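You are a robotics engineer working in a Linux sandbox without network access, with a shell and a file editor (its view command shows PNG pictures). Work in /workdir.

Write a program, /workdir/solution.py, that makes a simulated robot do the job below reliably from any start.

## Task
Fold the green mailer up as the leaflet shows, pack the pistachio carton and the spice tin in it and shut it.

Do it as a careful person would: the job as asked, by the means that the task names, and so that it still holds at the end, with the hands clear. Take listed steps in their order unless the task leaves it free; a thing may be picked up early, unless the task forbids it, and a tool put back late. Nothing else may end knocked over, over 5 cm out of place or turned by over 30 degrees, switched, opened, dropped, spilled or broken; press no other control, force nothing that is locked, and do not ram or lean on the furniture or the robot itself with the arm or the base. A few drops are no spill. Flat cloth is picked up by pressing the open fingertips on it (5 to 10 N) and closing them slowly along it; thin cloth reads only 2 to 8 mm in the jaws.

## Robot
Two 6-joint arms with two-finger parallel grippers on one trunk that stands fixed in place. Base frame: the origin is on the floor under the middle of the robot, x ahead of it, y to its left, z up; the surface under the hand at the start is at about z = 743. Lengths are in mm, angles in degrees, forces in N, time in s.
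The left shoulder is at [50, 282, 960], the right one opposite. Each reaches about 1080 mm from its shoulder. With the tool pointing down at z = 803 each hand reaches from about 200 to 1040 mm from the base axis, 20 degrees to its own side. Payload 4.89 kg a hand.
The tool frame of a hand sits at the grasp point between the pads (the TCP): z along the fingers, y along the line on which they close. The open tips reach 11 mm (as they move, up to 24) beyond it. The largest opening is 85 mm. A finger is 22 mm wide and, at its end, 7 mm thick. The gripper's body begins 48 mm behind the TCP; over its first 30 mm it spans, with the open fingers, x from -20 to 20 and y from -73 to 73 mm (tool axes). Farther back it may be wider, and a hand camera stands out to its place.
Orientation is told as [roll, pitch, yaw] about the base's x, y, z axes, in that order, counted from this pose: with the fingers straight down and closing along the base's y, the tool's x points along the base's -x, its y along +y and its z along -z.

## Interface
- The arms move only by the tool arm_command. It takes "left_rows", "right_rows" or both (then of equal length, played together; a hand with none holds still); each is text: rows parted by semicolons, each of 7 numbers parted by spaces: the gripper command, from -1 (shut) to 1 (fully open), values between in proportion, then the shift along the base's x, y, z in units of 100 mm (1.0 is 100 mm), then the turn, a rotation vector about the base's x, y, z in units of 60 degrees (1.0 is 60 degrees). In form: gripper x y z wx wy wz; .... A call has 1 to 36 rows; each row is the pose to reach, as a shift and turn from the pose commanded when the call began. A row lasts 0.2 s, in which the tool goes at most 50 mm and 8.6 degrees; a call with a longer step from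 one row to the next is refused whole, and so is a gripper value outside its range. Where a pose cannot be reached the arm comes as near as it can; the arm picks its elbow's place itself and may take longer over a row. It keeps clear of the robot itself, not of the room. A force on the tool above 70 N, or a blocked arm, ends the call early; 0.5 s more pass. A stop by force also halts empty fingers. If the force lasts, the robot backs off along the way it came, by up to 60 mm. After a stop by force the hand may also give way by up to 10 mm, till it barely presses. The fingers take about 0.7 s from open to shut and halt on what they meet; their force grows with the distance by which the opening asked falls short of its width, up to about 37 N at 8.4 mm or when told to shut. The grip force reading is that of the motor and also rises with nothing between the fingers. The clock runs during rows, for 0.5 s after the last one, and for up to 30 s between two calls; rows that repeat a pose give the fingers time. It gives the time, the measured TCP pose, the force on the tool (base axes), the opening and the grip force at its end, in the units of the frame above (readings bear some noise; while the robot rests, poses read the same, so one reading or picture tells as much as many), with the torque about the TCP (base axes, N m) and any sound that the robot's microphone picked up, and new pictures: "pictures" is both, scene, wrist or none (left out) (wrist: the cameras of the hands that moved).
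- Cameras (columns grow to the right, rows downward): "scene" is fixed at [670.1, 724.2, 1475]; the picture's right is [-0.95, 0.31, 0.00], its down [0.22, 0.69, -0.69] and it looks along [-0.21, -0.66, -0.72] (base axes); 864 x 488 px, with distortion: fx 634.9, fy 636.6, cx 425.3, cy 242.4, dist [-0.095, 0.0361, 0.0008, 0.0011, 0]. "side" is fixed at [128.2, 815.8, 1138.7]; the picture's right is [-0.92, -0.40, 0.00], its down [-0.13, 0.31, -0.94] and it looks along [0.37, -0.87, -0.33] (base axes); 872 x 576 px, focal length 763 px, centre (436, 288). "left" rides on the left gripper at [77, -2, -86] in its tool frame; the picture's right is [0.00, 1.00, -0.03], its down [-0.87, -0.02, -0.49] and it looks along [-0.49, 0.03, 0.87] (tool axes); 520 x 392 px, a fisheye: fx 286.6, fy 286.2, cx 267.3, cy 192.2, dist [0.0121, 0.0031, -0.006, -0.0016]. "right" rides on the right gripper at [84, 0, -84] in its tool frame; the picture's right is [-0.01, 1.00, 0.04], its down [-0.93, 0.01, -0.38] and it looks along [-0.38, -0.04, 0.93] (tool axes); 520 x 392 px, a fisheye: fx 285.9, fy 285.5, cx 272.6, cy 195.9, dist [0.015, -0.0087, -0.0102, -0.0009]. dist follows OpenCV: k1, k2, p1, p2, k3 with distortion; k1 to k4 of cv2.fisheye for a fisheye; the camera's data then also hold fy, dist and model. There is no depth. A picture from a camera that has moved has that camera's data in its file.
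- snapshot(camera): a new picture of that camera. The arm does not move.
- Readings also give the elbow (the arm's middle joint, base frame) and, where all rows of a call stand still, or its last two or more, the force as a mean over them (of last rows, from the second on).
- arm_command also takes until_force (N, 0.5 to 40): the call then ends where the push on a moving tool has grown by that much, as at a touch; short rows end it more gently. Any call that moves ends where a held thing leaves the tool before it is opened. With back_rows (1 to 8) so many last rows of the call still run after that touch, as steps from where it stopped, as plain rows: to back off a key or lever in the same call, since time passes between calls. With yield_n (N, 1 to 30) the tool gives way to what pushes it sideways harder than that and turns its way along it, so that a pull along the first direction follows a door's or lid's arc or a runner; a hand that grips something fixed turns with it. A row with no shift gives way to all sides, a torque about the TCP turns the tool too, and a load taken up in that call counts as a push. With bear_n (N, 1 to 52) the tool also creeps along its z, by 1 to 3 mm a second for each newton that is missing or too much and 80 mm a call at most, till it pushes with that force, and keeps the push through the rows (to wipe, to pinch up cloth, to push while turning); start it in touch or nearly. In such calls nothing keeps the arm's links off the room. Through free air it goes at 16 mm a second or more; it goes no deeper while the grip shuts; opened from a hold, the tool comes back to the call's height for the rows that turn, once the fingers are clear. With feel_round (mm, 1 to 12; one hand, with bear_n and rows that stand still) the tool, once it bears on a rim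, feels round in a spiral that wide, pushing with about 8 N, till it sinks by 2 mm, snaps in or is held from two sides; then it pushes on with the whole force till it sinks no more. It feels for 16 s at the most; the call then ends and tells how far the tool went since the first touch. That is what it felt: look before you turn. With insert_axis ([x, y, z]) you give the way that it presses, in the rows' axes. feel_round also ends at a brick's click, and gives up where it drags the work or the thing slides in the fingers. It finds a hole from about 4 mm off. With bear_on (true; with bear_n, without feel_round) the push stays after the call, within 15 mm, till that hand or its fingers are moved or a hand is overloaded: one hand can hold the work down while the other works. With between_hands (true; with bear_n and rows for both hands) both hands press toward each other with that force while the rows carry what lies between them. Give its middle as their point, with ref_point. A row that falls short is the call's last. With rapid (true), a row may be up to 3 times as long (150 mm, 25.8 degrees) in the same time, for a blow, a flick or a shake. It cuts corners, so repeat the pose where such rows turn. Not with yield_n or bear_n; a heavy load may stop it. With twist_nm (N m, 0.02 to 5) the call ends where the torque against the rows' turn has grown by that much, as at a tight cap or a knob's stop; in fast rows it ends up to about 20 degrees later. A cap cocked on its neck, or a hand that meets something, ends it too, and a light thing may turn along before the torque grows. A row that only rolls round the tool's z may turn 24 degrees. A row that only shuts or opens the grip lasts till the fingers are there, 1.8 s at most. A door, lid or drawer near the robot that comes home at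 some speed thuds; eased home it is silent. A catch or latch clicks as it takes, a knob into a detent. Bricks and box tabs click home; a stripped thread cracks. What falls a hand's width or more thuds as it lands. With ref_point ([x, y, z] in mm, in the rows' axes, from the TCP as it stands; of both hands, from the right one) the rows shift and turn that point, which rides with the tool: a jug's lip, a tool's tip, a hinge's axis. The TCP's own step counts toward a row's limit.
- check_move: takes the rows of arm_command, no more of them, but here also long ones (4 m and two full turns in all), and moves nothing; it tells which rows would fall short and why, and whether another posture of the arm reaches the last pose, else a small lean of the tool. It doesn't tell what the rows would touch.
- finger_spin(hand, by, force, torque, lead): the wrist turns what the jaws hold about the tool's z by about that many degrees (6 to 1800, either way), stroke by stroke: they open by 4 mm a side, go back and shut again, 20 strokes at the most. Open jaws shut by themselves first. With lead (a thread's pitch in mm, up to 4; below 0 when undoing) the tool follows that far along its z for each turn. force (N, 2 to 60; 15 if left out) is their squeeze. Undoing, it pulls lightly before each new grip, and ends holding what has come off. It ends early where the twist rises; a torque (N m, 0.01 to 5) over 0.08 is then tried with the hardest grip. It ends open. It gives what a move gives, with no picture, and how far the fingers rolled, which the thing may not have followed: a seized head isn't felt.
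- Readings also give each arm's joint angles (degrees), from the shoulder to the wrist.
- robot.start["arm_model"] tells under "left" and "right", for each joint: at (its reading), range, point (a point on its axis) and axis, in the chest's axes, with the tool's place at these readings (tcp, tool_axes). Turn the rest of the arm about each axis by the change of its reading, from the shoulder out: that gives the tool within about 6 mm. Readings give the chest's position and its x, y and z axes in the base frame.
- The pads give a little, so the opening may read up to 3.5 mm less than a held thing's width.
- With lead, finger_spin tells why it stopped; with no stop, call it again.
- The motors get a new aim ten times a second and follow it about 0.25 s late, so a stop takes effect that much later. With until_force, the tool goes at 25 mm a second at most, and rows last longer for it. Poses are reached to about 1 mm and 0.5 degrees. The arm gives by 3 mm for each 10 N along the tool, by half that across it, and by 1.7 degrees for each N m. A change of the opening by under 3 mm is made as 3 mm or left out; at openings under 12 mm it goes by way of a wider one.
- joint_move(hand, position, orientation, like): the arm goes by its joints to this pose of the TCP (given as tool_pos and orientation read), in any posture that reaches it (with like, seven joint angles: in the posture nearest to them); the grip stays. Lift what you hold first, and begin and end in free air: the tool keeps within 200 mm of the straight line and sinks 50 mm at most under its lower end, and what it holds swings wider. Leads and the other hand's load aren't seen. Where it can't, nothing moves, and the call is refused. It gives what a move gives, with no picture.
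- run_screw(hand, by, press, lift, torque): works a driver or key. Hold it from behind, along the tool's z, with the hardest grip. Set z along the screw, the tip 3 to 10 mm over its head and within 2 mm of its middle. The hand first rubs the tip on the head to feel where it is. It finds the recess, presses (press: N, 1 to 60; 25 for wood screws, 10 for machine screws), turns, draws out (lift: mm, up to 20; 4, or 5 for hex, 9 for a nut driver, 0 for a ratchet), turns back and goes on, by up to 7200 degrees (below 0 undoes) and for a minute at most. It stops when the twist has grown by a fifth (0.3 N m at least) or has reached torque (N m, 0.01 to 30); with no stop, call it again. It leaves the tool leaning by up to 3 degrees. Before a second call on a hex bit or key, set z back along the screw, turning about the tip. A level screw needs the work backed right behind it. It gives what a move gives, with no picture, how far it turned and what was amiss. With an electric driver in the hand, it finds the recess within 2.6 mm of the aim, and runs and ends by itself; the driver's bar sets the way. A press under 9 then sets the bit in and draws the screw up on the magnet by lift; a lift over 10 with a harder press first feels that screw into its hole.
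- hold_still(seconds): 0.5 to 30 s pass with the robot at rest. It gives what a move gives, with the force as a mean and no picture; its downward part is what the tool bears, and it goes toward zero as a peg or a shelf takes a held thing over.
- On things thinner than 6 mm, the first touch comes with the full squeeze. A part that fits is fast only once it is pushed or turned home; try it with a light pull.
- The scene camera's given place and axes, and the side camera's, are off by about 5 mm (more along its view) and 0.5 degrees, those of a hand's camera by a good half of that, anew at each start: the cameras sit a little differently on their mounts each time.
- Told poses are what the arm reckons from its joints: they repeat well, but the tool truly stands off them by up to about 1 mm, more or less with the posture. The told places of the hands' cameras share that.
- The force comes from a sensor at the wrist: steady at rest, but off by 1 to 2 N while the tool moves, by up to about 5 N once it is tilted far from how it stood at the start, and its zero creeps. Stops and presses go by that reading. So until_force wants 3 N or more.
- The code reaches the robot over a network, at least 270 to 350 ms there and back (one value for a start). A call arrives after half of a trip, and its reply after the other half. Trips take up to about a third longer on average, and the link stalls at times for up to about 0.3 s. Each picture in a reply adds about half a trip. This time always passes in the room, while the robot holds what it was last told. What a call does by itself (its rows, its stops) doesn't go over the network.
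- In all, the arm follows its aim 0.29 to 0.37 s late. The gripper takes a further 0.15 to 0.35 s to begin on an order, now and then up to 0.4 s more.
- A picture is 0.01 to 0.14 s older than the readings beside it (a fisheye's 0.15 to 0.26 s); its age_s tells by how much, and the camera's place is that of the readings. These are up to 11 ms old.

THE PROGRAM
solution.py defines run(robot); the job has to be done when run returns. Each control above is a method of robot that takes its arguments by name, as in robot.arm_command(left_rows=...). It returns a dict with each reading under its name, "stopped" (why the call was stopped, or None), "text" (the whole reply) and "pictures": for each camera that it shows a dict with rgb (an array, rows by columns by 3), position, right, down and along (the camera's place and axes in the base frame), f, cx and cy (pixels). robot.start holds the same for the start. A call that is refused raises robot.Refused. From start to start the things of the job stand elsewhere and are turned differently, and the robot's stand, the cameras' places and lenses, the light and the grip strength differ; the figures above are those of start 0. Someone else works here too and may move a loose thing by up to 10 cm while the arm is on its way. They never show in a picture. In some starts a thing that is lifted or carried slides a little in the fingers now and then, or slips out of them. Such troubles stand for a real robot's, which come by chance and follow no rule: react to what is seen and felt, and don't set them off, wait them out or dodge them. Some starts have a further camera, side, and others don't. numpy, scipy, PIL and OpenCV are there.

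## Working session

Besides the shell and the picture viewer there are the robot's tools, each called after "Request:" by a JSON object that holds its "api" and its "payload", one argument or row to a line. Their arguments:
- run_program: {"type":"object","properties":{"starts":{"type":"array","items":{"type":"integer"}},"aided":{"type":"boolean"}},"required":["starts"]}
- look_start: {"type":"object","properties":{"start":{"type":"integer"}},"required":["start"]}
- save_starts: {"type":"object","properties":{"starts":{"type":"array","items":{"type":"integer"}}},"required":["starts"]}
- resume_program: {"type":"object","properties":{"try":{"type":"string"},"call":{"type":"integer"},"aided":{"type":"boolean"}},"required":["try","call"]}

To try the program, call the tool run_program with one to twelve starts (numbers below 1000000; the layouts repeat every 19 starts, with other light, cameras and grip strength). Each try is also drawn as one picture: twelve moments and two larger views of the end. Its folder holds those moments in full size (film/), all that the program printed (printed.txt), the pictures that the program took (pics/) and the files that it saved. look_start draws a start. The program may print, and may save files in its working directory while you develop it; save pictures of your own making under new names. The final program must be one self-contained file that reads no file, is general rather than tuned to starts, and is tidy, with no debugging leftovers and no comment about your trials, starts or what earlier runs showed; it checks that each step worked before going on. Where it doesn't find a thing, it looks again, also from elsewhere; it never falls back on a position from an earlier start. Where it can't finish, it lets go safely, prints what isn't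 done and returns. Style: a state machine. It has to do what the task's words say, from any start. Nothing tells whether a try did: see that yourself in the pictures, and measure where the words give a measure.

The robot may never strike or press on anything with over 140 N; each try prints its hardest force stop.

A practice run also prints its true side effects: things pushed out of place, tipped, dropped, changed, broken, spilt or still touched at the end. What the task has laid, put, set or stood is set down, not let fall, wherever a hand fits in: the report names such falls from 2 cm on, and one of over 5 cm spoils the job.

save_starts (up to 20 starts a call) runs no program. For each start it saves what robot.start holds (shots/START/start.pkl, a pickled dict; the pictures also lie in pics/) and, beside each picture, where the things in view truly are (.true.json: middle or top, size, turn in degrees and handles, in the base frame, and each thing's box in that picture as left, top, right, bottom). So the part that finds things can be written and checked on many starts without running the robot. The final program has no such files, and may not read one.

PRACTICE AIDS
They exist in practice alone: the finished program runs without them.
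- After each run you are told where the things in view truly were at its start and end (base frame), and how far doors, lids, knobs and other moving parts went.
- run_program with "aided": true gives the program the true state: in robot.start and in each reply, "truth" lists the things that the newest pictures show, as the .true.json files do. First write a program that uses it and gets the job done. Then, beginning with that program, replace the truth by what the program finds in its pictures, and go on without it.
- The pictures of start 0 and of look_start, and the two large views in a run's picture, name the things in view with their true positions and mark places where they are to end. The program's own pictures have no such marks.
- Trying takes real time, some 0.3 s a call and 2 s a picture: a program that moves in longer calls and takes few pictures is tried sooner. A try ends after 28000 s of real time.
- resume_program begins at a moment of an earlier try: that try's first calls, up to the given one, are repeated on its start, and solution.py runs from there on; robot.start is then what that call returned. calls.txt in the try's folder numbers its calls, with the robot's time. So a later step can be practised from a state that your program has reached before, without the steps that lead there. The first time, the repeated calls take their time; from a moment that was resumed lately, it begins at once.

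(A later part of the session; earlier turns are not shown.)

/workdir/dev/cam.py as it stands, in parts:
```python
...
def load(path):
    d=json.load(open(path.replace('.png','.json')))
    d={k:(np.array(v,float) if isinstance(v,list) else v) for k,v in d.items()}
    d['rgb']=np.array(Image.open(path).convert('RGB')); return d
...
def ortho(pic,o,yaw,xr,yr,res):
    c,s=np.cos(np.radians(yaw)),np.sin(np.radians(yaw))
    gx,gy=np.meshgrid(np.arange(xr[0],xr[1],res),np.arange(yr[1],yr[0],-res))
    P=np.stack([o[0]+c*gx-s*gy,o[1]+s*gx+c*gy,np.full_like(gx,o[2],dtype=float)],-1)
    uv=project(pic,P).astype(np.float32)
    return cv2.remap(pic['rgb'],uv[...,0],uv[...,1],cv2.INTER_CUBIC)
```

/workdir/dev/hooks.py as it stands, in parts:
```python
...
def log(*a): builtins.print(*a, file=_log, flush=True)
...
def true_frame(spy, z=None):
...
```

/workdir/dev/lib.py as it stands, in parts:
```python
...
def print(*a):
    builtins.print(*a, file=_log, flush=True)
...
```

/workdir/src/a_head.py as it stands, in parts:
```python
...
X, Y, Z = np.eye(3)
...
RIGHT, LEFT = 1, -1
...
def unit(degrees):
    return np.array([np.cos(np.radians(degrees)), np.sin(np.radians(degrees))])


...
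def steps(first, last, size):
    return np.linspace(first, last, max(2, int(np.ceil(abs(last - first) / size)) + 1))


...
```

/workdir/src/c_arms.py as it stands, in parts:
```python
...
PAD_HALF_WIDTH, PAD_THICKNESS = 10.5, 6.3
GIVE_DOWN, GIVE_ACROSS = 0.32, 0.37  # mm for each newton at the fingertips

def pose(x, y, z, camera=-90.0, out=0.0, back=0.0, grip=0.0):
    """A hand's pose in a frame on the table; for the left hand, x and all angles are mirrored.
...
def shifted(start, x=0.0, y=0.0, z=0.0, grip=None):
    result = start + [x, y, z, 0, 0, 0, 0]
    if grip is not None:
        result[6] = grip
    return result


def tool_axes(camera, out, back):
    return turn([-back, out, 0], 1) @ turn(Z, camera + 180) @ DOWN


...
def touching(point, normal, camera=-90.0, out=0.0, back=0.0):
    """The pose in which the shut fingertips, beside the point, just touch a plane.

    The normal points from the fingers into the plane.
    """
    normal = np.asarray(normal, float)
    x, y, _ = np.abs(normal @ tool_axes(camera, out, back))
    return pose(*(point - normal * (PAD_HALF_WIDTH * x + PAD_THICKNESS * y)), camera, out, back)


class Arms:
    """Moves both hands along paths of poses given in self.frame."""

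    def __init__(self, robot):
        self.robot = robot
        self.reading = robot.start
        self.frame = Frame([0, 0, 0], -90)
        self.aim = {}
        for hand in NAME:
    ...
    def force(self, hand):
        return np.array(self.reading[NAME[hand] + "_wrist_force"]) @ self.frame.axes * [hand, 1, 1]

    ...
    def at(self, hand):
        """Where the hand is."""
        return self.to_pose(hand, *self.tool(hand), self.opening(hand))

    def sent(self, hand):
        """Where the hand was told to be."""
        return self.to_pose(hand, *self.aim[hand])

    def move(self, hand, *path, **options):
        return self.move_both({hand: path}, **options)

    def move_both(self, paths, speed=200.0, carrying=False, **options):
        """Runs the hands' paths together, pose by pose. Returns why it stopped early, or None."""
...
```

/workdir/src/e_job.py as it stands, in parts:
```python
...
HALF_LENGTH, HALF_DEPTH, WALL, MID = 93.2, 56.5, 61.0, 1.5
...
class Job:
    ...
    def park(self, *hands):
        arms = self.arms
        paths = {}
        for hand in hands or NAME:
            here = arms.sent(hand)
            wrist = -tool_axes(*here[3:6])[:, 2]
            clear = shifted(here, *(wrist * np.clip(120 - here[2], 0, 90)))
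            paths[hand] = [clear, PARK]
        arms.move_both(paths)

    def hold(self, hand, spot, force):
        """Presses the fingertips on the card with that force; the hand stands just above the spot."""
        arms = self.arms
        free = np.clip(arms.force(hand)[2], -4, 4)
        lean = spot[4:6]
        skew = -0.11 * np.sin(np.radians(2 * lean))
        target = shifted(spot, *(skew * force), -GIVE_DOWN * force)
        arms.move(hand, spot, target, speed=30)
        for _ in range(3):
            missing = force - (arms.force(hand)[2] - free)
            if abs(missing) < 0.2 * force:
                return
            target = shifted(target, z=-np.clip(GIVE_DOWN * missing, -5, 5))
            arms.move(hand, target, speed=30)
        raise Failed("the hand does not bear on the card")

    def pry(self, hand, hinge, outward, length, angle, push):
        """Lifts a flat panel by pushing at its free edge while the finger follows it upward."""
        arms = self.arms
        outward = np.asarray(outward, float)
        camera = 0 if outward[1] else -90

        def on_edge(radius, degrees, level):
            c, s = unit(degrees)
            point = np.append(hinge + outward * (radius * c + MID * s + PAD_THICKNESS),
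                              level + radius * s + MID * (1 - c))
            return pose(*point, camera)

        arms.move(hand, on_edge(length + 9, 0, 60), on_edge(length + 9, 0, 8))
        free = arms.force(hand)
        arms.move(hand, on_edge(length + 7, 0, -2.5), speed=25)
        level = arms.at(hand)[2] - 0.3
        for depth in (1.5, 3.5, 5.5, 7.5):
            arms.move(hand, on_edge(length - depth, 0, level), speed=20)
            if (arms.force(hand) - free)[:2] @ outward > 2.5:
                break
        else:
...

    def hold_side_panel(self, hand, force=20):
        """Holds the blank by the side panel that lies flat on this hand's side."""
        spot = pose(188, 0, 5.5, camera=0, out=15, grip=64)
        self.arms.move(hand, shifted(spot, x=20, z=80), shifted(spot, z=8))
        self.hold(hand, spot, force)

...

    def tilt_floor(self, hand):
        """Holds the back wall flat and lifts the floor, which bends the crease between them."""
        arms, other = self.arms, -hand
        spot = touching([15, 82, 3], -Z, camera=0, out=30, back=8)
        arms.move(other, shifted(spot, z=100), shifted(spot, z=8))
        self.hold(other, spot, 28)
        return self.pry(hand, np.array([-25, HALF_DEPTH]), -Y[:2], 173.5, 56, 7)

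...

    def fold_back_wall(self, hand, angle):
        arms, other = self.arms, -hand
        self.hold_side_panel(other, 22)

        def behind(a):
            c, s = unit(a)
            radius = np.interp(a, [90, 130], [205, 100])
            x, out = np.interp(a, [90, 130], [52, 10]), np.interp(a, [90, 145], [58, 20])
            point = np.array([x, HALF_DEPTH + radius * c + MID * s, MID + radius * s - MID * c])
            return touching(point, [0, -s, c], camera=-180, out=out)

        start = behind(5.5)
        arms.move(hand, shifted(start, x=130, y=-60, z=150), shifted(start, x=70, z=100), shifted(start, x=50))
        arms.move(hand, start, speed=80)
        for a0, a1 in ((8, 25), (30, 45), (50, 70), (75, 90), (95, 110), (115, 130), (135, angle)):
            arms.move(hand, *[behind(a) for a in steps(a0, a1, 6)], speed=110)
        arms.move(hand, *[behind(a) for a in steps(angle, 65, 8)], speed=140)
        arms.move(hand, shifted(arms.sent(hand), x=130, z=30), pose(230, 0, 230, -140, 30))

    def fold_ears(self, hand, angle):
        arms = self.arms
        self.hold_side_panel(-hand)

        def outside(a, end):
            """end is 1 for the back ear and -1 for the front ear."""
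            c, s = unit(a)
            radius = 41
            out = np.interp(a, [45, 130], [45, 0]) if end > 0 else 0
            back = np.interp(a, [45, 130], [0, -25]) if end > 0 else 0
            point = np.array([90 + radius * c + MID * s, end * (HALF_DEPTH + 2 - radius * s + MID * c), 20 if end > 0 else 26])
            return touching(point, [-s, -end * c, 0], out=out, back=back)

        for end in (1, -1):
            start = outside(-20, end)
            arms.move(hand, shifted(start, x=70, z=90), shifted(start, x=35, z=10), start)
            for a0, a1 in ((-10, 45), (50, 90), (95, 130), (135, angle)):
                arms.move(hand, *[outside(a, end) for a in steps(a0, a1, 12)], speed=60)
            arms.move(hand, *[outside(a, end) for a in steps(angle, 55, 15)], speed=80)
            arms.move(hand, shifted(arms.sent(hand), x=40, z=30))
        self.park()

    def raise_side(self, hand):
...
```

Request:
{"api": "run_program", "payload": {
  "starts": [1],
  "aided": true
}}

```text
start 1: the program ran to its end; ended at 100 s after 43 calls; force stops 0; side effects: none; picture: runs/013_start1/film.png
truly, at the start (base frame, mm): green mailer middle [484.0, 28.0, 751.0], turned -85.0 degrees; pistachio carton middle [472.0, 373.0, 759.0], turned 35.0 degrees; green mailer inside top [488.0, 28.0, 753.0], turned -85.0 degrees; spice tin middle [543.0, -266.0, 758.0], turned -43.0 degrees; green mailer right inner wall middle [499.0, -163.0, 751.0], turned to 0.0 degrees (shut 90.0, open 0.0); green mailer right wall top middle [496.0, -130.0, 751.0], turned to 0.0 degrees (shut 90.0, open 0.0); green mailer right outer wall middle [494.0, -96.0, 751.0], turned to -0.0 degrees (shut 90.0, open 0.0); green mailer right back ear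 middle [578.0, -80.0, 751.0], turned to 0.0 degrees (shut 90.0, open 0.0); green mailer left lid wing middle [648.0, 145.0, 751.0], turned to 0.0 degrees (shut 90.0, open 0.0); mailer leaflet middle [883.0, 101.0, 882.0], turned -78.0 degrees; green mailer right front ear middle [408.0, -94.0, 751.0], turned to -0.0 degrees (shut 90.0, open 0.0); green mailer left back ear middle [560.0, 149.0, 751.0], turned to 0.0 degrees (shut 90.0, open 0.0); green mailer right lid wing middle [665.0, -63.0, 751.0], turned to 0.0 degrees (shut 90.0, open 0.0); green mailer left inner wall middle [469.0, 218.0, 751.0], turned to 0.0 degrees (shut 90.0, open 0.0); green mailer back wall middle [571.0, 35.0, 751.0], turned to -0.0 degrees (shut 90.0, open 0.0); green mailer left wall top middle [471.0, 185.0, 751.0], turned to 0.0 degrees (shut 90.0, open 0.0)
truly, at the end (base frame, mm): green mailer middle [485.0, 26.0, 751.0], turned -85.0 degrees; pistachio carton middle [472.0, 373.0, 759.0], turned 35.0 degrees; green mailer inside top [489.0, 26.0, 753.0], turned -85.0 degrees; spice tin middle [543.0, -266.0, 758.0], turned -43.0 degrees; green mailer left inner wall middle [470.0, 216.0, 751.0], turned to 0.0 degrees (shut 90.0, open 0.0); green mailer right inner wall middle [500.0, -165.0, 751.0], turned to -0.0 degrees (shut 90.0, open 0.0); green mailer left wall top middle [472.0, 183.0, 751.0], turned to -0.0 degrees (shut 90.0, open 0.0); green mailer right wall top middle [497.0, -132.0, 751.0], turned to -0.0 degrees (shut 90.0, open 0.0); green mailer left outer wall middle [475.0, 149.0, 751.0], turned to 0.0 degrees (shut 90.0, open 0.0); green mailer right outer wall middle [495.0, -98.0, 751.0], turned to 0.0 degrees (shut 90.0, open 0.0); green mailer left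 front ear middle [390.0, 133.0, 752.0], turned to -0.0 degrees (shut 90.0, open 0.0); green mailer right front ear middle [408.0, -96.0, 752.0], turned to -0.0 degrees (shut 90.0, open 0.0); green mailer left back ear middle [561.0, 147.0, 752.0], turned to 0.2 degrees (shut 90.0, open 0.0); green mailer right back ear middle [579.0, -82.0, 752.0], turned to 0.0 degrees (shut 90.0, open 0.0); green mailer front wall middle [398.0, 19.0, 752.0], turned to 0.2 degrees (shut 90.0, open 0.0); green mailer left lid wing middle [649.0, 144.0, 753.0], turned to 0.1 degrees (shut 90.0, open 0.0)
truly, parts that move: green mailer right inner wall turns from 90 (shut) to 0 (open) degrees: 0 at the start, 0 to 0 on the way, -0 at the end; green mailer right wall top turns from 90 (shut) to 0 (open) degrees: 0 at the start, 0 to 0 on the way, -0 at the end; green mailer right outer wall turns from 90 (shut) to 0 (open) degrees: -0 at the start, -0 to 0.3 on the way, 0 at the end; green mailer right back ear turns from 90 (shut) to 0 (open) degrees: 0 at the start, 0 to 0 on the way, 0 at the end; green mailer left lid wing turns from 90 (shut) to 0 (open) degrees: 0 at the start, 0 to 0.1 on the way, 0.1 at the end; green mailer right front ear turns from 90 (shut) to 0 (open) degrees: -0 at the start, -0 to -0 on the way, -0 at the end; green mailer left back ear turns from 90 (shut) to 0 (open) degrees: 0 at the start, 0 to 0.2 on the way, 0.2 at the end; green mailer right lid wing turns from 90 (shut) to 0 (open) degrees: 0 at the start, 0 to 0 on the way, 0 at the end
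```

```bash
cd /workdir && python3 dev/show.py
```

```text
2 park L(-230,-40,200 g0 F0,0,0 ) R(230,-40,200 g0 F0,0,1 )  M(0,0,0,0)
3 tilt_floor L(-16,81,17 g0 F1,0,0 ) 
4 hold<tilt_floor L(-15,82,8 g0 F-6,-2,20 pad+/B:-1 pad-/B:-0)  M(1,0,0,0)
5  L(-15,82,8 g0 F-6,-4,28 pad+/B:-1 pad-/B:-0) 
6 pry<tilt_floor R(-25,-133,8 g0 F0,0,1 ) 
7  R(-25,-131,0 g0 F3,-2,8 pad-/table:-0) 
8  R(-25,-123,0 g0 F0,-3,1 pad-/F:-2 pad-/table:-0) 
9  R(-25,-47,142 g0 F0,0,0 ) B=2 M(1,0,0,2)
10  R(-25,-118,78 g0 F0,1,0 ) 
11 fold_front_wall R(15,-131,7 g0 F1,1,-1 ) 
12  R(15,-101,7 g0 F0,-1,-1 pad+/F:0 plate+/F:1)  M(1,1,0,1)
13  L(-12,81,27 g0 F1,0,0 )  M(2,0,-1,0)
14  L(-62,25,32 g0 F1,0,1 ) 
15  L(-62,21,15 g0 F1,0,0 ) 
16 hold<fold_front_wall L(-61,20,6 g0 F-5,-5,24 pad+/floor:-1 plate+/floor:-0 pad+/table:1) 
17  L(-61,20,6 g0 F-5,-6,29 pad+/floor:-1 plate+/floor:-0 pad+/table:1) 
18 fold_front_wall R(15,-95,30 g0 F0,0,-2 ) 
19  R(15,-64,50 g0 F1,0,-1 ) 
20  R(14,-31,43 g0 F0,1,0 ) 
21  R(15,-23,36 g0 F0,1,0 ) 
22  R(15,-18,32 g0 F0,0,0 ) 
23  R(15,-87,40 g0 F1,0,0 ) 
24  R(15,-116,139 g0 F1,0,-2 ) 
25  L(-62,19,17 g0 F1,0,0 ) B=4 M(2,0,-1,2)
26  L(-122,19,107 g0 F1,0,0 )  M(2,0,-1,0)
27 park L(-230,-40,200 g0 F0,0,0 ) R(230,-39,199 g0 F-1,0,0 ) 
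29 hold_side_panel<fold_back_wall L(-188,-1,13 g64 F0,0,1 )  M(0,0,0,0)
30 hold<hold_side_panel L(-188,0,5 g66 F-4,-2,19 pad+/iL:-0 pad-/iL:-0) 
31 fold_back_wall R(183,192,161 g0 F0,2,0 )  the right forearm leant on something, up to 20 N stops so far: 1 stopped in row 20 (right hand): the arm was blocked; the commanded pose is now the measured one
32  R(52,262,12 g0 F1,1,3 pad-/T:-0 pad+/T:-0) B=1 Lid=-2 M(0,1,1,0) stops so far: 1
33  R(52,247,77 g0 F0,2,0 )  stops so far: 1
34  R(52,211,138 g0 F0,2,0 )  stops so far: 1
35  R(52,136,191 g0 F0,2,0 )  stops so far: 1
36  R(53,64,207 g0 F0,2,0 )  stops so far: 1
37  R(31,13,149 g0 F0,2,1 )  stops so far: 1
38  R(10,-1,85 g0 F0,1,1 )  stops so far: 1
39  R(11,-22,65 g0 F0,1,0 )  stops so far: 1
40  R(52,153,184 g0 F0,2,1 )  stops so far: 1
41  R(231,0,231 g0 F0,2,0 )  stops so far: 1
42 park L(-230,-40,199 g0 F0,0,-1 ) R(231,-40,201 g0 F0,0,1 )  stops so far: 1
False
```

View /workdir/runs/013_start1/film.png

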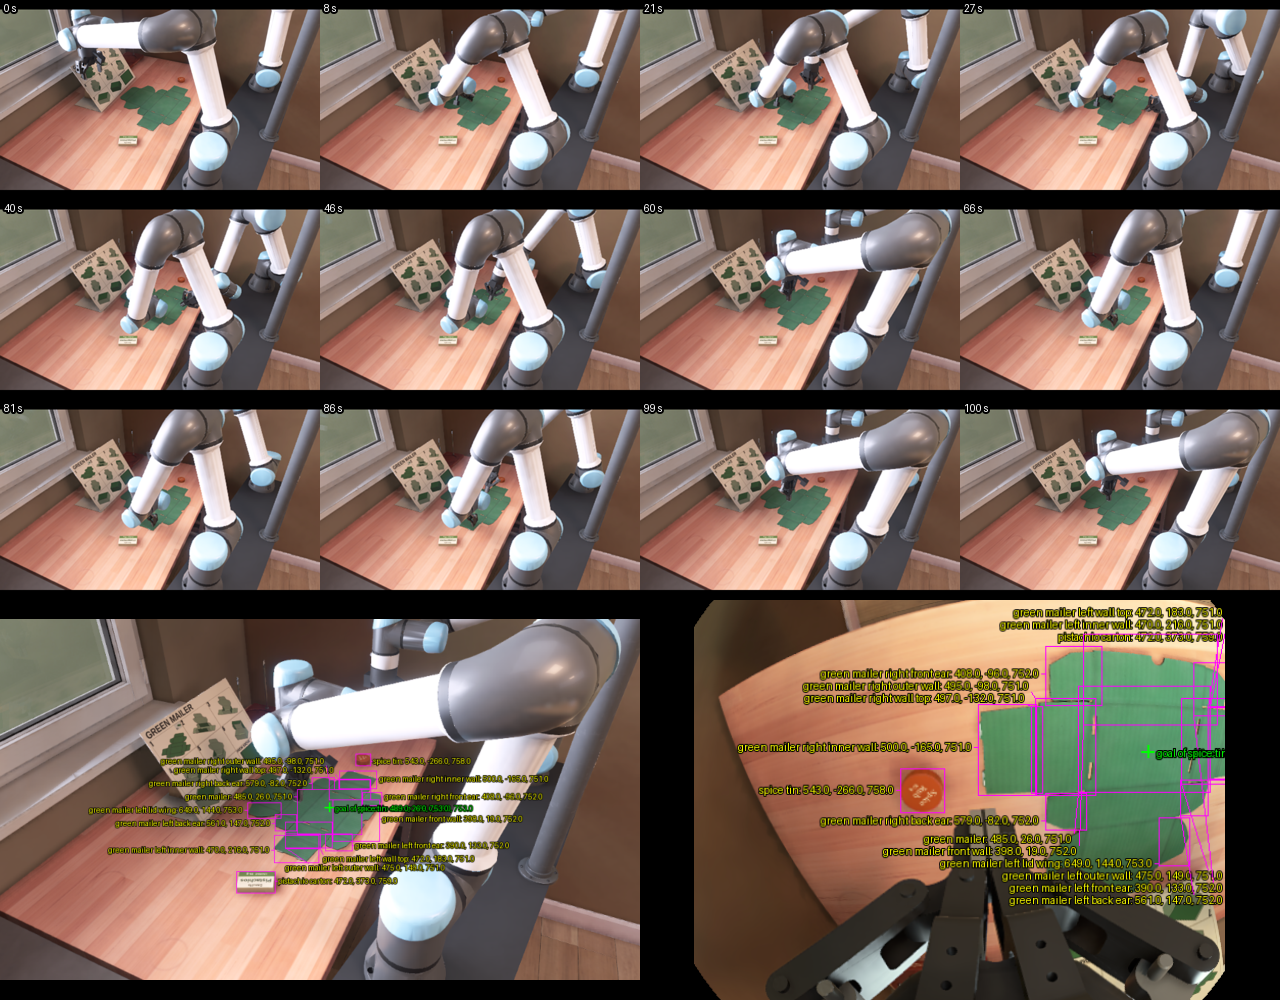

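```bash
cd /workdir && python3 - <<'E'
import pickle,json
for run,rng in (('013',(29,42)),('012',(12,28))):
    rec=pickle.load(open(f'runs/{run}_start1/rec.pkl','rb'))
    for r in rec:
        if rng[0]<=r['n']<=rng[1] and 1 in r['hands']: print(r['n'],r['rep']['right_joint angles'],r['rep']['right_tool_pos'],r['rep']['right_elbow'])
s=pickle.load(open('shots/1/start.pkl','rb'))
print(json.dumps(s['arm_model']['right']))
print(json.dumps(s['arm_model']['left']))
E
```

```text
31 [-6.6, 31.9, 0.0, 94.2, 109.8, 36.2, 66.8] [690.9, -162.0, 924.5] [283.8, -439.0, 1321.0]
32 [4.3, 56.8, 0.0, 81.2, 138.2, 31.8, 90.2] [750.9, -27.2, 774.5] [413.9, -386.1, 1192.9]
33 [4.3, 49.0, 0.0, 85.0, 134.5, 31.9, 90.4] [736.2, -28.2, 839.7] [378.9, -389.2, 1239.1]
34 [4.3, 39.8, 0.0, 91.6, 131.9, 31.9, 90.4] [699.5, -31.0, 900.7] [331.2, -392.2, 1287.0]
35 [4.3, 27.4, 0.0, 103.6, 131.3, 31.8, 90.2] [625.0, -36.9, 953.5] [254.2, -398.0, 1337.1]
36 [4.3, 18.1, 0.0, 114.9, 133.5, 31.8, 90.4] [552.8, -42.6, 969.6] [191.2, -403.0, 1363.8]
37 [11.6, 17.3, 0.0, 120.3, 145.0, 46.1, 100.2] [500.9, -21.5, 916.2] [182.0, -388.0, 1366.0]
38 [19.9, 22.7, 0.0, 118.1, 150.0, 60.6, 107.8] [485.1, 3.1, 855.6] [212.0, -357.1, 1351.9]
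39 [25.3, 22.8, 0.0, 117.1, 147.5, 71.2, 112.2] [463.1, 5.2, 837.6] [206.1, -343.0, 1351.9]
40 [4.4, 29.8, 0.0, 100.7, 130.7, 32.1, 90.4] [641.9, -35.1, 946.4] [269.8, -397.1, 1328.9]
41 [-6.7, -2.5, 0.0, 117.1, 108.6, 60.5, 37.4] [501.8, -216.6, 1001.6] [42.1, -411.0, 1385.0]
42 [10.8, -2.8, 0.0, 118.1, 115.3, 90.0, 6.3] [460.9, -207.2, 974.7] [38.2, -416.9, 1383.9]
12 [43.7, 14.9, 0.0, 110.5, 125.5, 90.0, -50.8] [350.7, 42.3, 902.0] [134.2, -339.0, 1371.1]
16 [3.5, 21.1, 0.0, 108.8, 129.1, 50.0, 32.9] [592.4, -97.1, 918.3] [212.9, -404.1, 1356.3]
17 [0.7, 55.3, 0.0, 82.5, 131.5, 32.3, 82.8] [753.8, -73.4, 772.6] [409.2, -409.1, 1202.1]
18 [4.6, 57.0, 0.0, 80.8, 137.9, 32.1, 90.3] [750.4, -24.2, 773.0] [415.1, -384.0, 1190.9]
19 [4.7, 49.1, 0.0, 84.5, 134.0, 32.1, 90.5] [735.7, -24.9, 839.6] [379.9, -387.0, 1238.1]
20 [4.7, 39.9, 0.0, 91.3, 131.6, 32.1, 90.6] [698.6, -27.5, 900.4] [331.1, -391.2, 1285.9]
21 [4.6, 27.6, 0.0, 103.1, 131.2, 32.1, 90.6] [625.4, -34.3, 953.0] [255.9, -397.0, 1337.1]
22 [4.6, 14.8, 0.0, 119.8, 135.1, 32.1, 90.6] [519.1, -42.7, 967.8] [167.9, -404.2, 1371.0]
23 [21.7, 18.3, 0.0, 121.8, 148.8, 63.7, 109.0] [450.3, -4.7, 863.3] [181.0, -363.9, 1363.1]
24 [26.8, 24.5, 0.0, 121.0, 153.6, 71.8, 113.3] [437.8, 6.0, 810.6] [214.1, -333.9, 1347.1]
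25 [4.7, 30.1, 0.0, 100.3, 130.4, 32.1, 90.3] [641.9, -32.5, 945.6] [271.9, -396.0, 1327.9]
26 [-6.2, -1.9, 0.0, 116.7, 108.6, 60.5, 37.7] [502.7, -213.5, 1000.4] [46.1, -411.0, 1384.9]
27 [-6.2, -1.9, 0.0, 116.6, 108.4, 60.5, 37.7] [503.1, -213.2, 1000.4] [47.0, -412.0, 1385.2]
{"at": [12.69, 3.7, 0.0, 95.84, 99.55, 90.02, 12.69], "range": [[-170.0, 170.0], [-95.0, 112.0], [0.0, 0.0], [2.0, 164.0], [-66.0, 273.0], [-170.0, 170.0], [-175.0, 175.0]], "point": [[60.0, -420.0, 0.0], [29.7, -285.4, 0.0], [29.7, -285.4, 0.0], [85.2, -407.2, 424.1], [462.3, -322.2, 359.2], [434.4, -198.3, 359.2], [532.0, -176.4, 259.2]], "axis": [[0.0, 0.0, 1.0], [-0.2197, 0.9756, 0.0], [0.0, 0.0, 0.0], [-0.2197, 0.9756, 0.0], [0.2197, -0.9756, 0.0], [-0.9756, -0.2197, -0.0003], [0.0004, -0.0003, -1.0]], "slides": [false, false, false, false, false, false, false], "tcp": [532.1, -176.4, 117.2], "tool_axes": [[-1.0, 0.0, -0.0004], [0.0, 1.0, -0.0003], [0.0004, -0.0003, -1.0]]}
{"at": [-3.75, 20.54, 0.0, 80.83, 101.47, 89.93, -3.78], "range": [[-170.0, 170.0], [-95.0, 112.0], [0.0, 0.0], [2.0, 164.0], [-66.0, 273.0], [-170.0, 170.0], [-175.0, 175.0]], "point": [[60.0, 420.0, 0.0], [69.0, 282.3, 0.0], [69.0, 282.3, 0.0], [209.3, 422.8, 398.0], [592.7, 447.9, 320.7], [601.1, 321.2, 320.7], [701.0, 327.6, 220.9]], "axis": [[0.0, 0.0, -1.0], [-0.0654, 0.9979, 0.0], [0.0, 0.0, 0.0], [-0.0654, 0.9979, 0.0], [0.0654, -0.9979, 0.0], [0.9979, 0.0654, 0.0018], [-0.0019, 0.001, 1.0]], "slides": [false, false, false, false, false, false, false], "tcp": [701.3, 327.5, 78.9], "tool_axes": [[-1.0, 0.0006, -0.0019], [0.0006, 1.0, -0.001], [0.0019, -0.001, -1.0]]}
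```

```bash
cd /workdir && cat > dev/room.py <<'E'
import sys,pickle,json; sys.path.insert(0,'dev'); import cam,numpy as np,cv2
from PIL import Image
ims=[]
for k in [int(a) for a in sys.argv[2].split(',')]:
    p=cam.load(f'shots/{k}/pics/000_{sys.argv[1]}.png'); T=json.load(open(f'shots/{k}/pics/000_scene.true.json'))
    T=T if isinstance(T,list) else T.get('things',T)
    m=[o for o in T if o['name']=='green mailer']
    z=m[0]['foot_top_z'][0] if m else 740
    im=cam.ortho(p,[0,0,z],-90,(-500,900),(0,1200),3.6)
    f=lambda x,y:(int((-y+500)/3.6),int((1200-x)/3.6))
    for y in range(-800,501,200): cv2.line(im,f(0,y),f(1200,y),(0,0,255),1); cv2.putText(im,str(y),f(20,y),0,.35,(0,255,255))
    for x in range(0,1201,200): cv2.line(im,f(x,500),f(x,-900),(0,0,255),1); cv2.putText(im,str(x),f(x,490),0,.35,(0,255,255))
    cv2.putText(im,str(k),(5,18),0,.6,(255,255,0),2); ims.append(im)
while len(ims)%4: ims.append(ims[0]*0)
Image.fromarray(np.vstack([np.hstack(ims[i:i+4]) for i in range(0,len(ims),4)])).save('v/a.png')
E
ls shots/1 shots/1/pics; python3 dev/room.py scene 0,1,2,3,4,5,6,7,8,9,10,11,12,13,14,15,16,17,18
```

```text
shots/1:
pics
start.pkl

shots/1/pics:
000_left.json
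000_left.png
000_left.true.json
000_right.json
000_right.png
000_right.true.json
000_scene.json
000_scene.png
000_scene.true.json
000_side.json
000_side.png
000_side.true.json
```

View /workdir/v/a.png

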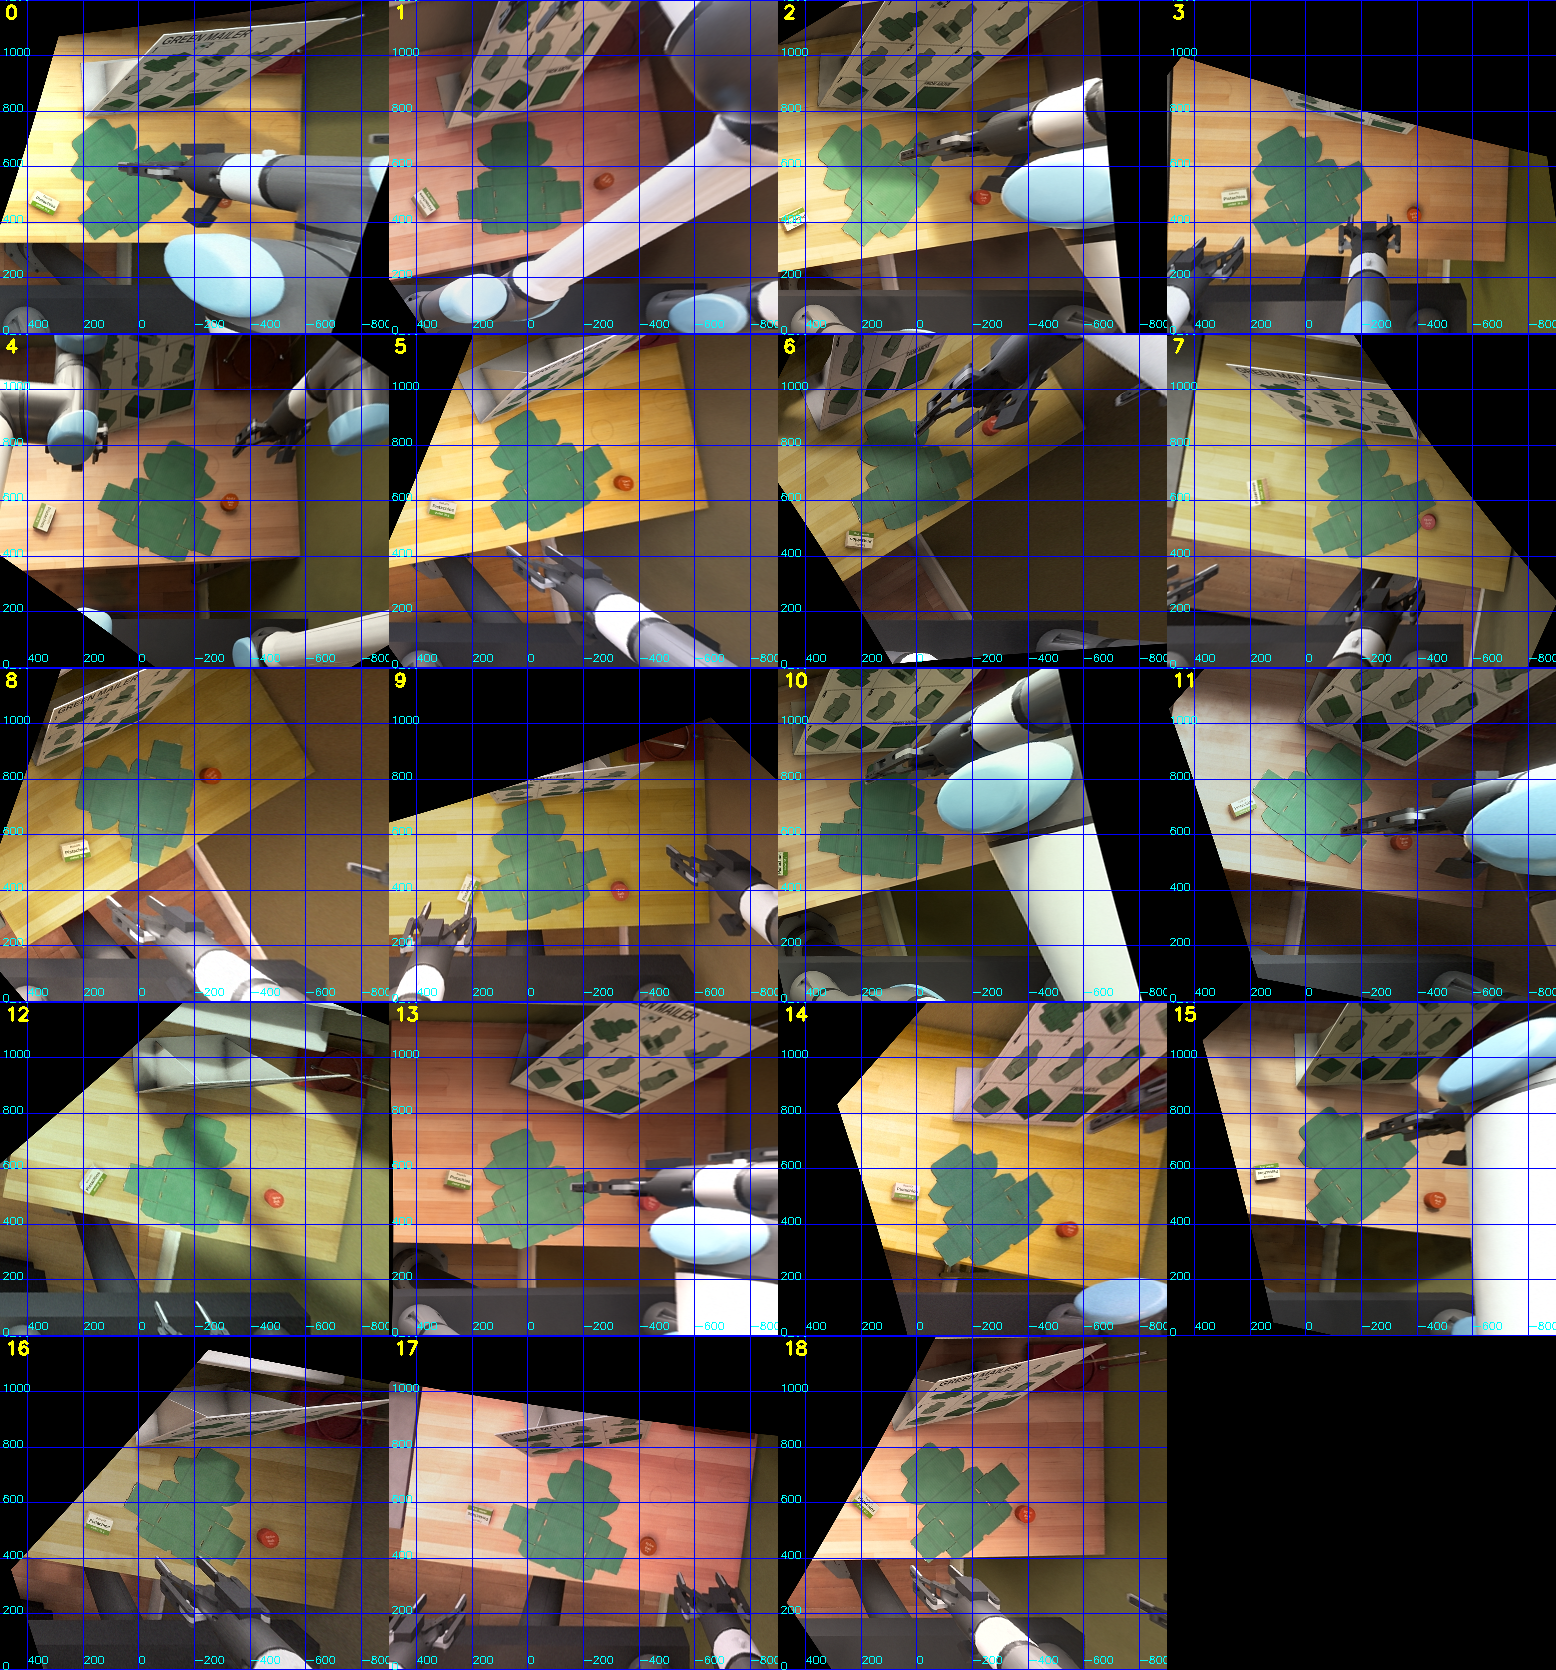

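```bash
cd /workdir && python3 - <<'E'
s=open('src/c_arms.py').read()
old=s[s.index("    normal = np.asarray(normal, float)\n    x, y, _"):s.index("class Arms")]
new='''    normal = np.asarray(normal, float)
    x, y, z = normal @ tool_axes(camera, out, back)
    return pose(*(point - normal * max(FINGER_CORNERS @ [abs(x), abs(y), z])), camera, out, back)


'''
s=s.replace(old,new).replace("GIVE_DOWN, GIVE_ACROSS =","FINGER_CORNERS = np.array([[PAD_HALF_WIDTH, PAD_THICKNESS, 0], [7.5, 12.5, -7]])\nGIVE_DOWN, GIVE_ACROSS =")
open('src/c_arms.py','w').write(s)
s=open('src/e_job.py').read()
old=s[s.index("        arms.move(hand, on_edge(length + 9, 0, 60)"):s.index("    def hold_side_panel")]
new='''        arms.move(hand, on_edge(length + 9, 0, 80), on_edge(length + 9, 0, 8))
        free = arms.force(hand)
        arms.move(hand, on_edge(length + 7, 0, -2.5), speed=25)
        level = arms.at(hand)[2] - 0.4
        radius = length - 1.5
        for _ in range(6):
            arms.move(hand, on_edge(radius, 0, level), speed=20)
            missing = first_push - (arms.force(hand) - free)[:2] @ outward
            if missing < 1.5:
                break
            radius -= min(2.2, GIVE_ACROSS * missing)
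        else:
            return False
        radius += GIVE_ACROSS * (first_push - missing)

        def lifting(degrees):
            return on_edge(radius - GIVE_ACROSS * np.interp(degrees, [0, 6], [first_push, push]), degrees, level)

        for a in (4, 8, 12, 16, 20):
            arms.move(hand, lifting(a - 2), lifting(a), speed=25)
        arms.move(hand, *map(lifting, steps(24, angle, 4)), speed=50)
        pressing = (arms.force(hand) - free)[:2] @ outward
        path = [on_edge(radius - GIVE_ACROSS * push * np.interp(a, [0.5 * angle, angle], [0.2, 1]), a, level)
                for a in steps(angle, 0.5 * angle, 6)]
        arms.move(hand, *path, on_edge(radius + 14, 0.4 * angle, level), speed=80)
        return pressing > 0.25 * push

'''
s=s.replace(old,new).replace("length, angle, push):","length, angle, first_push, push):")
old=s[s.index("    def tilt_floor("):s.index("    def fold_back_wall(")]
new='''    def crease_back_wall(self, hand):
        """Holds the back wall flat and lifts the floor, which bends the crease between them."""
        arms, other = self.arms, -hand
        spot = touching([22, 84, 3], -Z, camera=0, out=30, back=5)
        arms.move(other, shifted(spot, z=100), shifted(spot, z=8))
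        self.hold(other, spot, 32)
        return self.pry(hand, np.array([-28, HALF_DEPTH]), -Y[:2], 173.5, 54, 9, 11)

    def crease_front_wall(self, hand):
        arms, other = self.arms, -hand
        spot = touching([22, 15, 3], -Z, camera=0, out=30, back=5)
        arms.move_both({other: [shifted(arms.sent(other), z=35)], hand: [shifted(arms.sent(hand), y=-25)]}, speed=60)
        arms.move(other, shifted(arms.sent(other), z=15), shifted(spot, y=8, z=40), shifted(spot, y=5, z=25))
        arms.move(other, shifted(spot, y=1, z=8), speed=40)
        self.hold(other, spot, 36)
        return self.pry(hand, np.array([-28, -HALF_DEPTH]), -Y[:2], 60.5, 64, 12, 14)

    def fold_front_wall(self, hand, angle):
        arms = self.arms

        def before(a):
            lean = np.interp(a, [90, 140], [15, 0])
            c, s = unit(a)
            steep = unit(max(a, 90 - lean))
            out, up = 60.5 * unit(a) + MID * np.array([s, -c]) - 17 * steep
            return touching(np.array([-28, -HALF_DEPTH - out, MID + up]), [0, *steep[::-1]], camera=0, back=-lean)

        start = before(22)
        arms.move(hand, shifted(start, y=-15, z=25), shifted(start, y=-10))
        arms.move(hand, start, speed=40)
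        for a0, a1 in ((25, 45), (50, 70), (75, 90), (95, 110), (115, 130), (135, 142), (144, angle)):
            arms.move(hand, *[before(a) for a in steps(a0, a1, 8)], speed=60)
        arms.move(hand, *[before(a) for a in steps(angle, 55, 12)], speed=80)
        arms.move(hand, shifted(arms.sent(hand), y=-10, z=20), shifted(arms.sent(hand), y=-10, z=80))

'''
s=s.replace(old,new)
s=s.replace('''        arms, other = self.arms, -hand
        self.hold_side_panel(other, 22)

        def behind''','''        arms = self.arms

        def behind''')
s=s.replace("        self.arms.move(hand, shifted(spot, x=20, z=80), shifted(spot, z=8))","""        self.lift(hand)
        self.arms.move(hand, shifted(spot, x=20, z=90), shifted(spot, z=8))""")
s=s.replace('''    def hold(self, hand, spot''','''    def lift(self, hand, height=90):
        here = self.arms.sent(hand)
        if here[2] < height:
            self.arms.move(hand, shifted(here, z=min(20, height - here[2])), shifted(here, z=height - here[2]))

    def hold(self, hand, spot''')
open('src/e_job.py','w').write(s)
E
cat > dev/main.py <<'E'
def main(job, spy):
    def see():
        spy.snapshot(camera='side'); job.arms.frame = true_frame(spy)
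    see(); job.park()
    log(job.crease_back_wall(LEFT))
    log(job.crease_front_wall(LEFT))
    job.hold_side_panel(RIGHT, 28); see()
    job.fold_front_wall(LEFT, 150); see()
    job.fold_back_wall(LEFT, 146); job.park(); see()
E
./mk
```

```text
(no output)
```

Request:
{"api": "run_program", "payload": {
  "starts": [1],
  "aided": true
}}

```text
start 1: the program ran to its end; ended at 128 s after 65 calls; force stops 0; side effects: none; picture: runs/014_start1/film.png
truly, at the start (base frame, mm): green mailer middle [484.0, 28.0, 751.0], turned -85.0 degrees; pistachio carton middle [472.0, 373.0, 759.0], turned 35.0 degrees; green mailer inside top [488.0, 28.0, 753.0], turned -85.0 degrees; spice tin middle [543.0, -266.0, 758.0], turned -43.0 degrees; green mailer right inner wall middle [499.0, -163.0, 751.0], turned to 0.0 degrees (shut 90.0, open 0.0); green mailer right wall top middle [496.0, -130.0, 751.0], turned to 0.0 degrees (shut 90.0, open 0.0); green mailer right outer wall middle [494.0, -96.0, 751.0], turned to -0.0 degrees (shut 90.0, open 0.0); green mailer right back ear middle [578.0, -80.0, 751.0], turned to 0.0 degrees (shut 90.0, open 0.0); green mailer left lid wing middle [648.0, 145.0, 751.0], turned to 0.0 degrees (shut 90.0, open 0.0); mailer leaflet middle [883.0, 101.0, 882.0], turned -78.0 degrees; green mailer right front ear middle [408.0, -94.0, 751.0], turned to -0.0 degrees (shut 90.0, open 0.0); green mailer left back ear middle [560.0, 149.0, 751.0], turned to 0.0 degrees (shut 90.0, open 0.0); green mailer right lid wing middle [665.0, -63.0, 751.0], turned to 0.0 degrees (shut 90.0, open 0.0); green mailer left inner wall middle [469.0, 218.0, 751.0], turned to 0.0 degrees (shut 90.0, open 0.0); green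 mailer back wall middle [571.0, 35.0, 751.0], turned to -0.0 degrees (shut 90.0, open 0.0); green mailer left wall top middle [471.0, 185.0, 751.0], turned to 0.0 degrees (shut 90.0, open 0.0)
truly, at the end (base frame, mm): green mailer middle [490.0, 32.0, 751.0], turned -87.0 degrees; pistachio carton middle [472.0, 373.0, 759.0], turned 35.0 degrees; green mailer inside top [494.0, 32.0, 753.0], turned -87.0 degrees; spice tin middle [543.0, -266.0, 758.0], turned -43.0 degrees; green mailer right lid wing middle [589.0, -68.0, 856.0], turned to 0.2 degrees (shut 90.0, open 0.0); green mailer left lid wing middle [578.0, 141.0, 856.0], turned to 0.0 degrees (shut 90.0, open 0.0); green mailer right front ear middle [431.0, -86.0, 779.0], turned to -0.9 degrees (shut 90.0, open 0.0); green mailer left front ear middle [419.0, 143.0, 779.0], turned to -0.9 degrees (shut 90.0, open 0.0); green mailer right inner wall middle [500.0, -159.0, 751.0], turned to 0.1 degrees (shut 90.0, open 0.0); green mailer left inner wall middle [481.0, 223.0, 751.0], turned to 0.0 degrees (shut 90.0, open 0.0); green mailer right wall top middle [498.0, -126.0, 751.0], turned to -0.2 degrees (shut 90.0, open 0.0); green mailer left wall top middle [482.0, 189.0, 751.0], turned to -0.0 degrees (shut 90.0, open 0.0); green mailer right outer wall middle [497.0, -92.0, 751.0], turned to 0.0 degrees (shut 90.0, open 0.0); green mailer left outer wall middle [484.0, 155.0, 751.0], turned to 0.0 degrees (shut 90.0, open 0.0); green mailer right back ear middle [569.0, -79.0, 775.0], turned to 1.4 degrees (shut 90.0, open 0.0); green mailer left back ear middle [558.0, 150.0, 775.0], turned to 0.0 degrees (shut 90.0, open 0.0)
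truly, parts that move: green mailer right inner wall turns from 90 (shut) to 0 (open) degrees: 0 at the start, -0.4 to 1.9 on the way, 0.1 at the end; green mailer right wall top turns from 90 (shut) to 0 (open) degrees: 0 at the start, -0.3 to 1.9 on the way, -0.2 at the end; green mailer right outer wall turns from 90 (shut) to 0 (open) degrees: -0 at the start, -1.4 to 3.3 on the way, 0 at the end; green mailer right back ear turns from 90 (shut) to 0 (open) degrees: 0 at the start, 0 to 1.5 on the way, 1.4 at the end; green mailer left lid wing turns from 90 (shut) to 0 (open) degrees: 0 at the start, 0 to 0 on the way, 0 at the end; green mailer right front ear turns from 90 (shut) to 0 (open) degrees: -0 at the start, -4.8 to -0 on the way, -0.9 at the end; green mailer left back ear turns from 90 (shut) to 0 (open) degrees: 0 at the start, -0.2 to 0 on the way, 0 at the end; green mailer right lid wing turns from 90 (shut) to 0 (open) degrees: 0 at the start, 0 to 0.2 on the way, 0.2 at the end
```

```bash
cd /workdir && python3 dev/show.py
```

```text
2 park L(-230,-40,200 g0 F0,0,0 ) R(230,-40,200 g0 F0,0,1 )  M(0,0,0,0)
3 crease_back_wall R(22,84,17 g0 F0,1,0 ) 
4 hold<crease_back_wall R(21,84,8 g0 F6,-2,21 pad-/B:-1 pad+/B:-0) 
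5  R(21,85,8 g0 F6,-5,31 pad-/B:-1 pad+/B:-1) 
6 pry<crease_back_wall L(27,-132,8 g0 F-1,0,1 ) 
7  L(28,-131,0 g0 F-3,-3,9 pad+/table:-0) 
8  L(28,-123,0 g0 F0,-5,4 pad+/F:-2 pad+/table:0) 
9  L(28,-123,0 g0 F1,-8,4 pad+/F:-3 pad+/table:0) 
10  L(27,-122,10 g0 F-2,-6,-1 ) B=3 M(-1,1,-1,3)
11  L(27,-120,22 g0 F0,-8,0 ) B=6 F=3 M(-1,1,-1,6)
12  L(27,-118,34 g0 F0,-7,0 ) B=10 oR=2 M(-1,2,-1,10)
13  L(27,-115,46 g0 F0,-6,0 ) B=13 F=6 M(-1,3,-1,13)
14  L(27,-111,57 g0 F-1,-7,0 ) B=17 M(-1,4,-1,17)
15  L(27,-52,139 g0 F-1,-5,3 ) B=50 M(-1,22,-1,50)
16  L(28,-125,69 g0 F-1,0,0 ) B=17 F=1 M(-1,4,-1,17)
17 crease_front_wall L(28,-150,69 g0 F0,1,0 ) R(19,84,30 g0 F0,1,0 )  M(-2,3,-1,17)
18  R(22,20,34 g0 F0,1,1 ) 
19  R(22,16,17 g0 F0,1,1 )  M(-2,0,-1,3)
20 hold<crease_front_wall R(21,16,8 g0 F9,-4,26 pad-/floor:-1 pad+/floor:-1 pad-/table:1)  M(-2,0,-1,0)
21  R(21,16,7 g0 F9,-4,36 pad-/floor:-1 pad+/floor:-1 pad-/table:1) 
22 pry<crease_front_wall L(28,-133,8 g0 F0,0,0 ) 
23  L(27,-132,0 g0 F-1,-2,6 pad+/table:0) 
24  L(28,-123,0 g0 F1,-2,0 pad+/F:-2 pad+/table:-0) 
25  L(28,-123,0 g0 F2,-7,1 pad+/F:-2 pad+/table:0) 
26  L(28,-121,0 g0 F1,-11,1 pad+/F:-3 pad+/table:-0)  M(-3,1,-1,0)
27  L(27,-121,2 g0 F1,-10,0 pad+/F:-2) F=3 M(-3,2,-1,0)
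28  L(27,-120,5 g0 F-2,-11,-2 pad+/F:-3) F=6
29  L(27,-120,9 g0 F-2,-11,-2 pad+/F:-3) F=9
30  L(27,-119,13 g0 F-1,-9,-2 pad+/F:-2) F=13
31  L(27,-118,17 g0 F0,-11,-2 pad+/F:-2) F=17
32  L(28,-90,50 g0 F-2,-7,4 pad+/F:-1 plate+/F:0) F=61
33  L(28,-130,31 g0 F0,0,0 ) F=29
34 lift<hold_side_panel R(18,15,90 g0 F-1,1,0 )  M(-4,5,-1,17)
35 hold_side_panel R(188,0,14 g65 F0,1,1 )  M(-4,2,-1,1)
36 hold<hold_side_panel R(188,1,5 g66 F3,-2,21 pad+/iR:-1 pad-/iR:-0) oR=-0 M(-4,2,-1,0)
37  R(188,1,5 g67 F2,-3,27 pad+/iR:-1 pad-/iR:-0) 
39 fold_front_wall L(27,-131,4 g0 F0,0,0 )  M(0,0,0,0)
40  L(28,-121,3 g0 F0,0,0 ) 
41  L(27,-109,23 g0 F1,-1,-1 plate+/F:-1) F=44
42  L(27,-87,38 g0 F-1,-3,-1 plate+/F:-0) F=67 M(0,2,0,1)
43  L(27,-69,45 g0 F0,-3,-1 plate+/F:-0) F=85 M(0,4,-1,1)
44  L(28,-51,45 g0 F0,-4,-1 plate+/F:0) iR=2 F=105 M(0,5,-1,1)
45  L(28,-34,40 g0 F1,-3,0 plate+/F:-1 pad+/F:-0) F=124 M(-1,5,-1,0)
46  L(28,-26,34 g0 F1,-3,4 pad+/F:-1 plate+/F:-1) F=135
47  L(28,-23,31 g0 F-2,-8,10 pad+/F:-2 plate+/F:-1) eFR=-5 F=140 eFL=-5
48  L(28,-100,31 g0 F0,1,0 ) eFR=-1 F=75 eFL=-1
49  L(27,-110,110 g0 F0,0,-1 ) 
51 fold_back_wall L(-116,104,144 g0 F1,0,0 )  M(0,0,0,0)
52  L(-103,262,10 g0 F0,1,4 pad+/table:1) 
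53  L(-54,261,10 g0 F-2,0,5 coupl+/WL:1 pad+/table:1) 
54  L(-53,249,74 g0 F1,0,0 plate+/T:-3 pad+/T:-3) B=26 Lid=2 M(0,0,0,1)
55  L(-52,213,133 g0 F1,1,0 pad+/T:-5 pad-/T:-4) B=39 oR=2 Lid=6 M(1,0,0,4)
56  L(-53,142,188 g0 F1,1,-1 plate+/T:-4 pad+/T:-3) B=61 tR=2 Lid=10 M(1,0,0,5)
57  L(-52,70,206 g0 F1,1,-1 plate+/T:-0) B=83
58  L(-33,17,151 g0 F-3,-1,2 pad+/Lid:1 foll+/T:-1 coupl+/T:-0) B=70 eBR=2 tR=-0 Lid=60 T=-5 M(1,1,0,1)
59  L(-11,0,86 g0 F-1,0,4 pad+/Lid:0 pad-/Lid:1) B=92 oR=0 Lid=73 M(1,1,0,0)
60  L(-11,-22,65 g0 F0,0,4 pad+/Lid:-0 pad-/Lid:0) B=111 F=73 Lid=68
61  L(-53,158,180 g0 F1,-1,1 ) B=53 Lid=36
62  L(-231,0,230 g0 F0,1,0 ) 
63 park L(-230,0,229 g0 F0,0,0 ) R(213,-1,74 g64 F-1,0,0 )  M(1,0,0,0) stopped in row 3 (right hand): the held thing left the tool; the commanded pose is now the measured one
64  L(-230,-40,200 g0 F0,0,0 ) R(230,-40,200 g0 F-1,-1,0 ) 
True
True
```

```bash
cd /workdir && python3 - <<'E'
s=open('src/e_job.py').read()
s=s.replace('''            radius = np.interp(a, [90, 130], [205, 100])
            x, out = np.interp(a, [90, 130], [52, 10]), np.interp(a, [90, 145], [58, 20])
''','''            radius = np.interp(a, [20, 140], [200, 212])
            x, out = 54, np.interp(a, [110, 145], [58, 35])
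''').replace("behind(5.5)","behind(7)")
s=s.replace('''        arms = self.arms
        self.hold_side_panel(-hand)

        def outside''','''        arms = self.arms

        def outside''')
s=s.replace('''            arms.move(hand, shifted(arms.sent(hand), x=40, z=30))
        self.park()
''','''            arms.move(hand, shifted(arms.sent(hand), x=40, z=30))
''')
open('src/e_job.py','w').write(s)
E
cat > dev/main.py <<'E'
def main(job, spy):
    def see():
        spy.snapshot(camera='side'); job.arms.frame = true_frame(spy, 749.5)
    see()
    job.fold_back_wall(LEFT, 147); see()
    job.fold_ears(LEFT, 150); job.park(); see()
    job.hold_side_panel(LEFT, 28)
    job.fold_ears(RIGHT, 165); job.park(); see()
E
./mk
```

```text
(no output)
```

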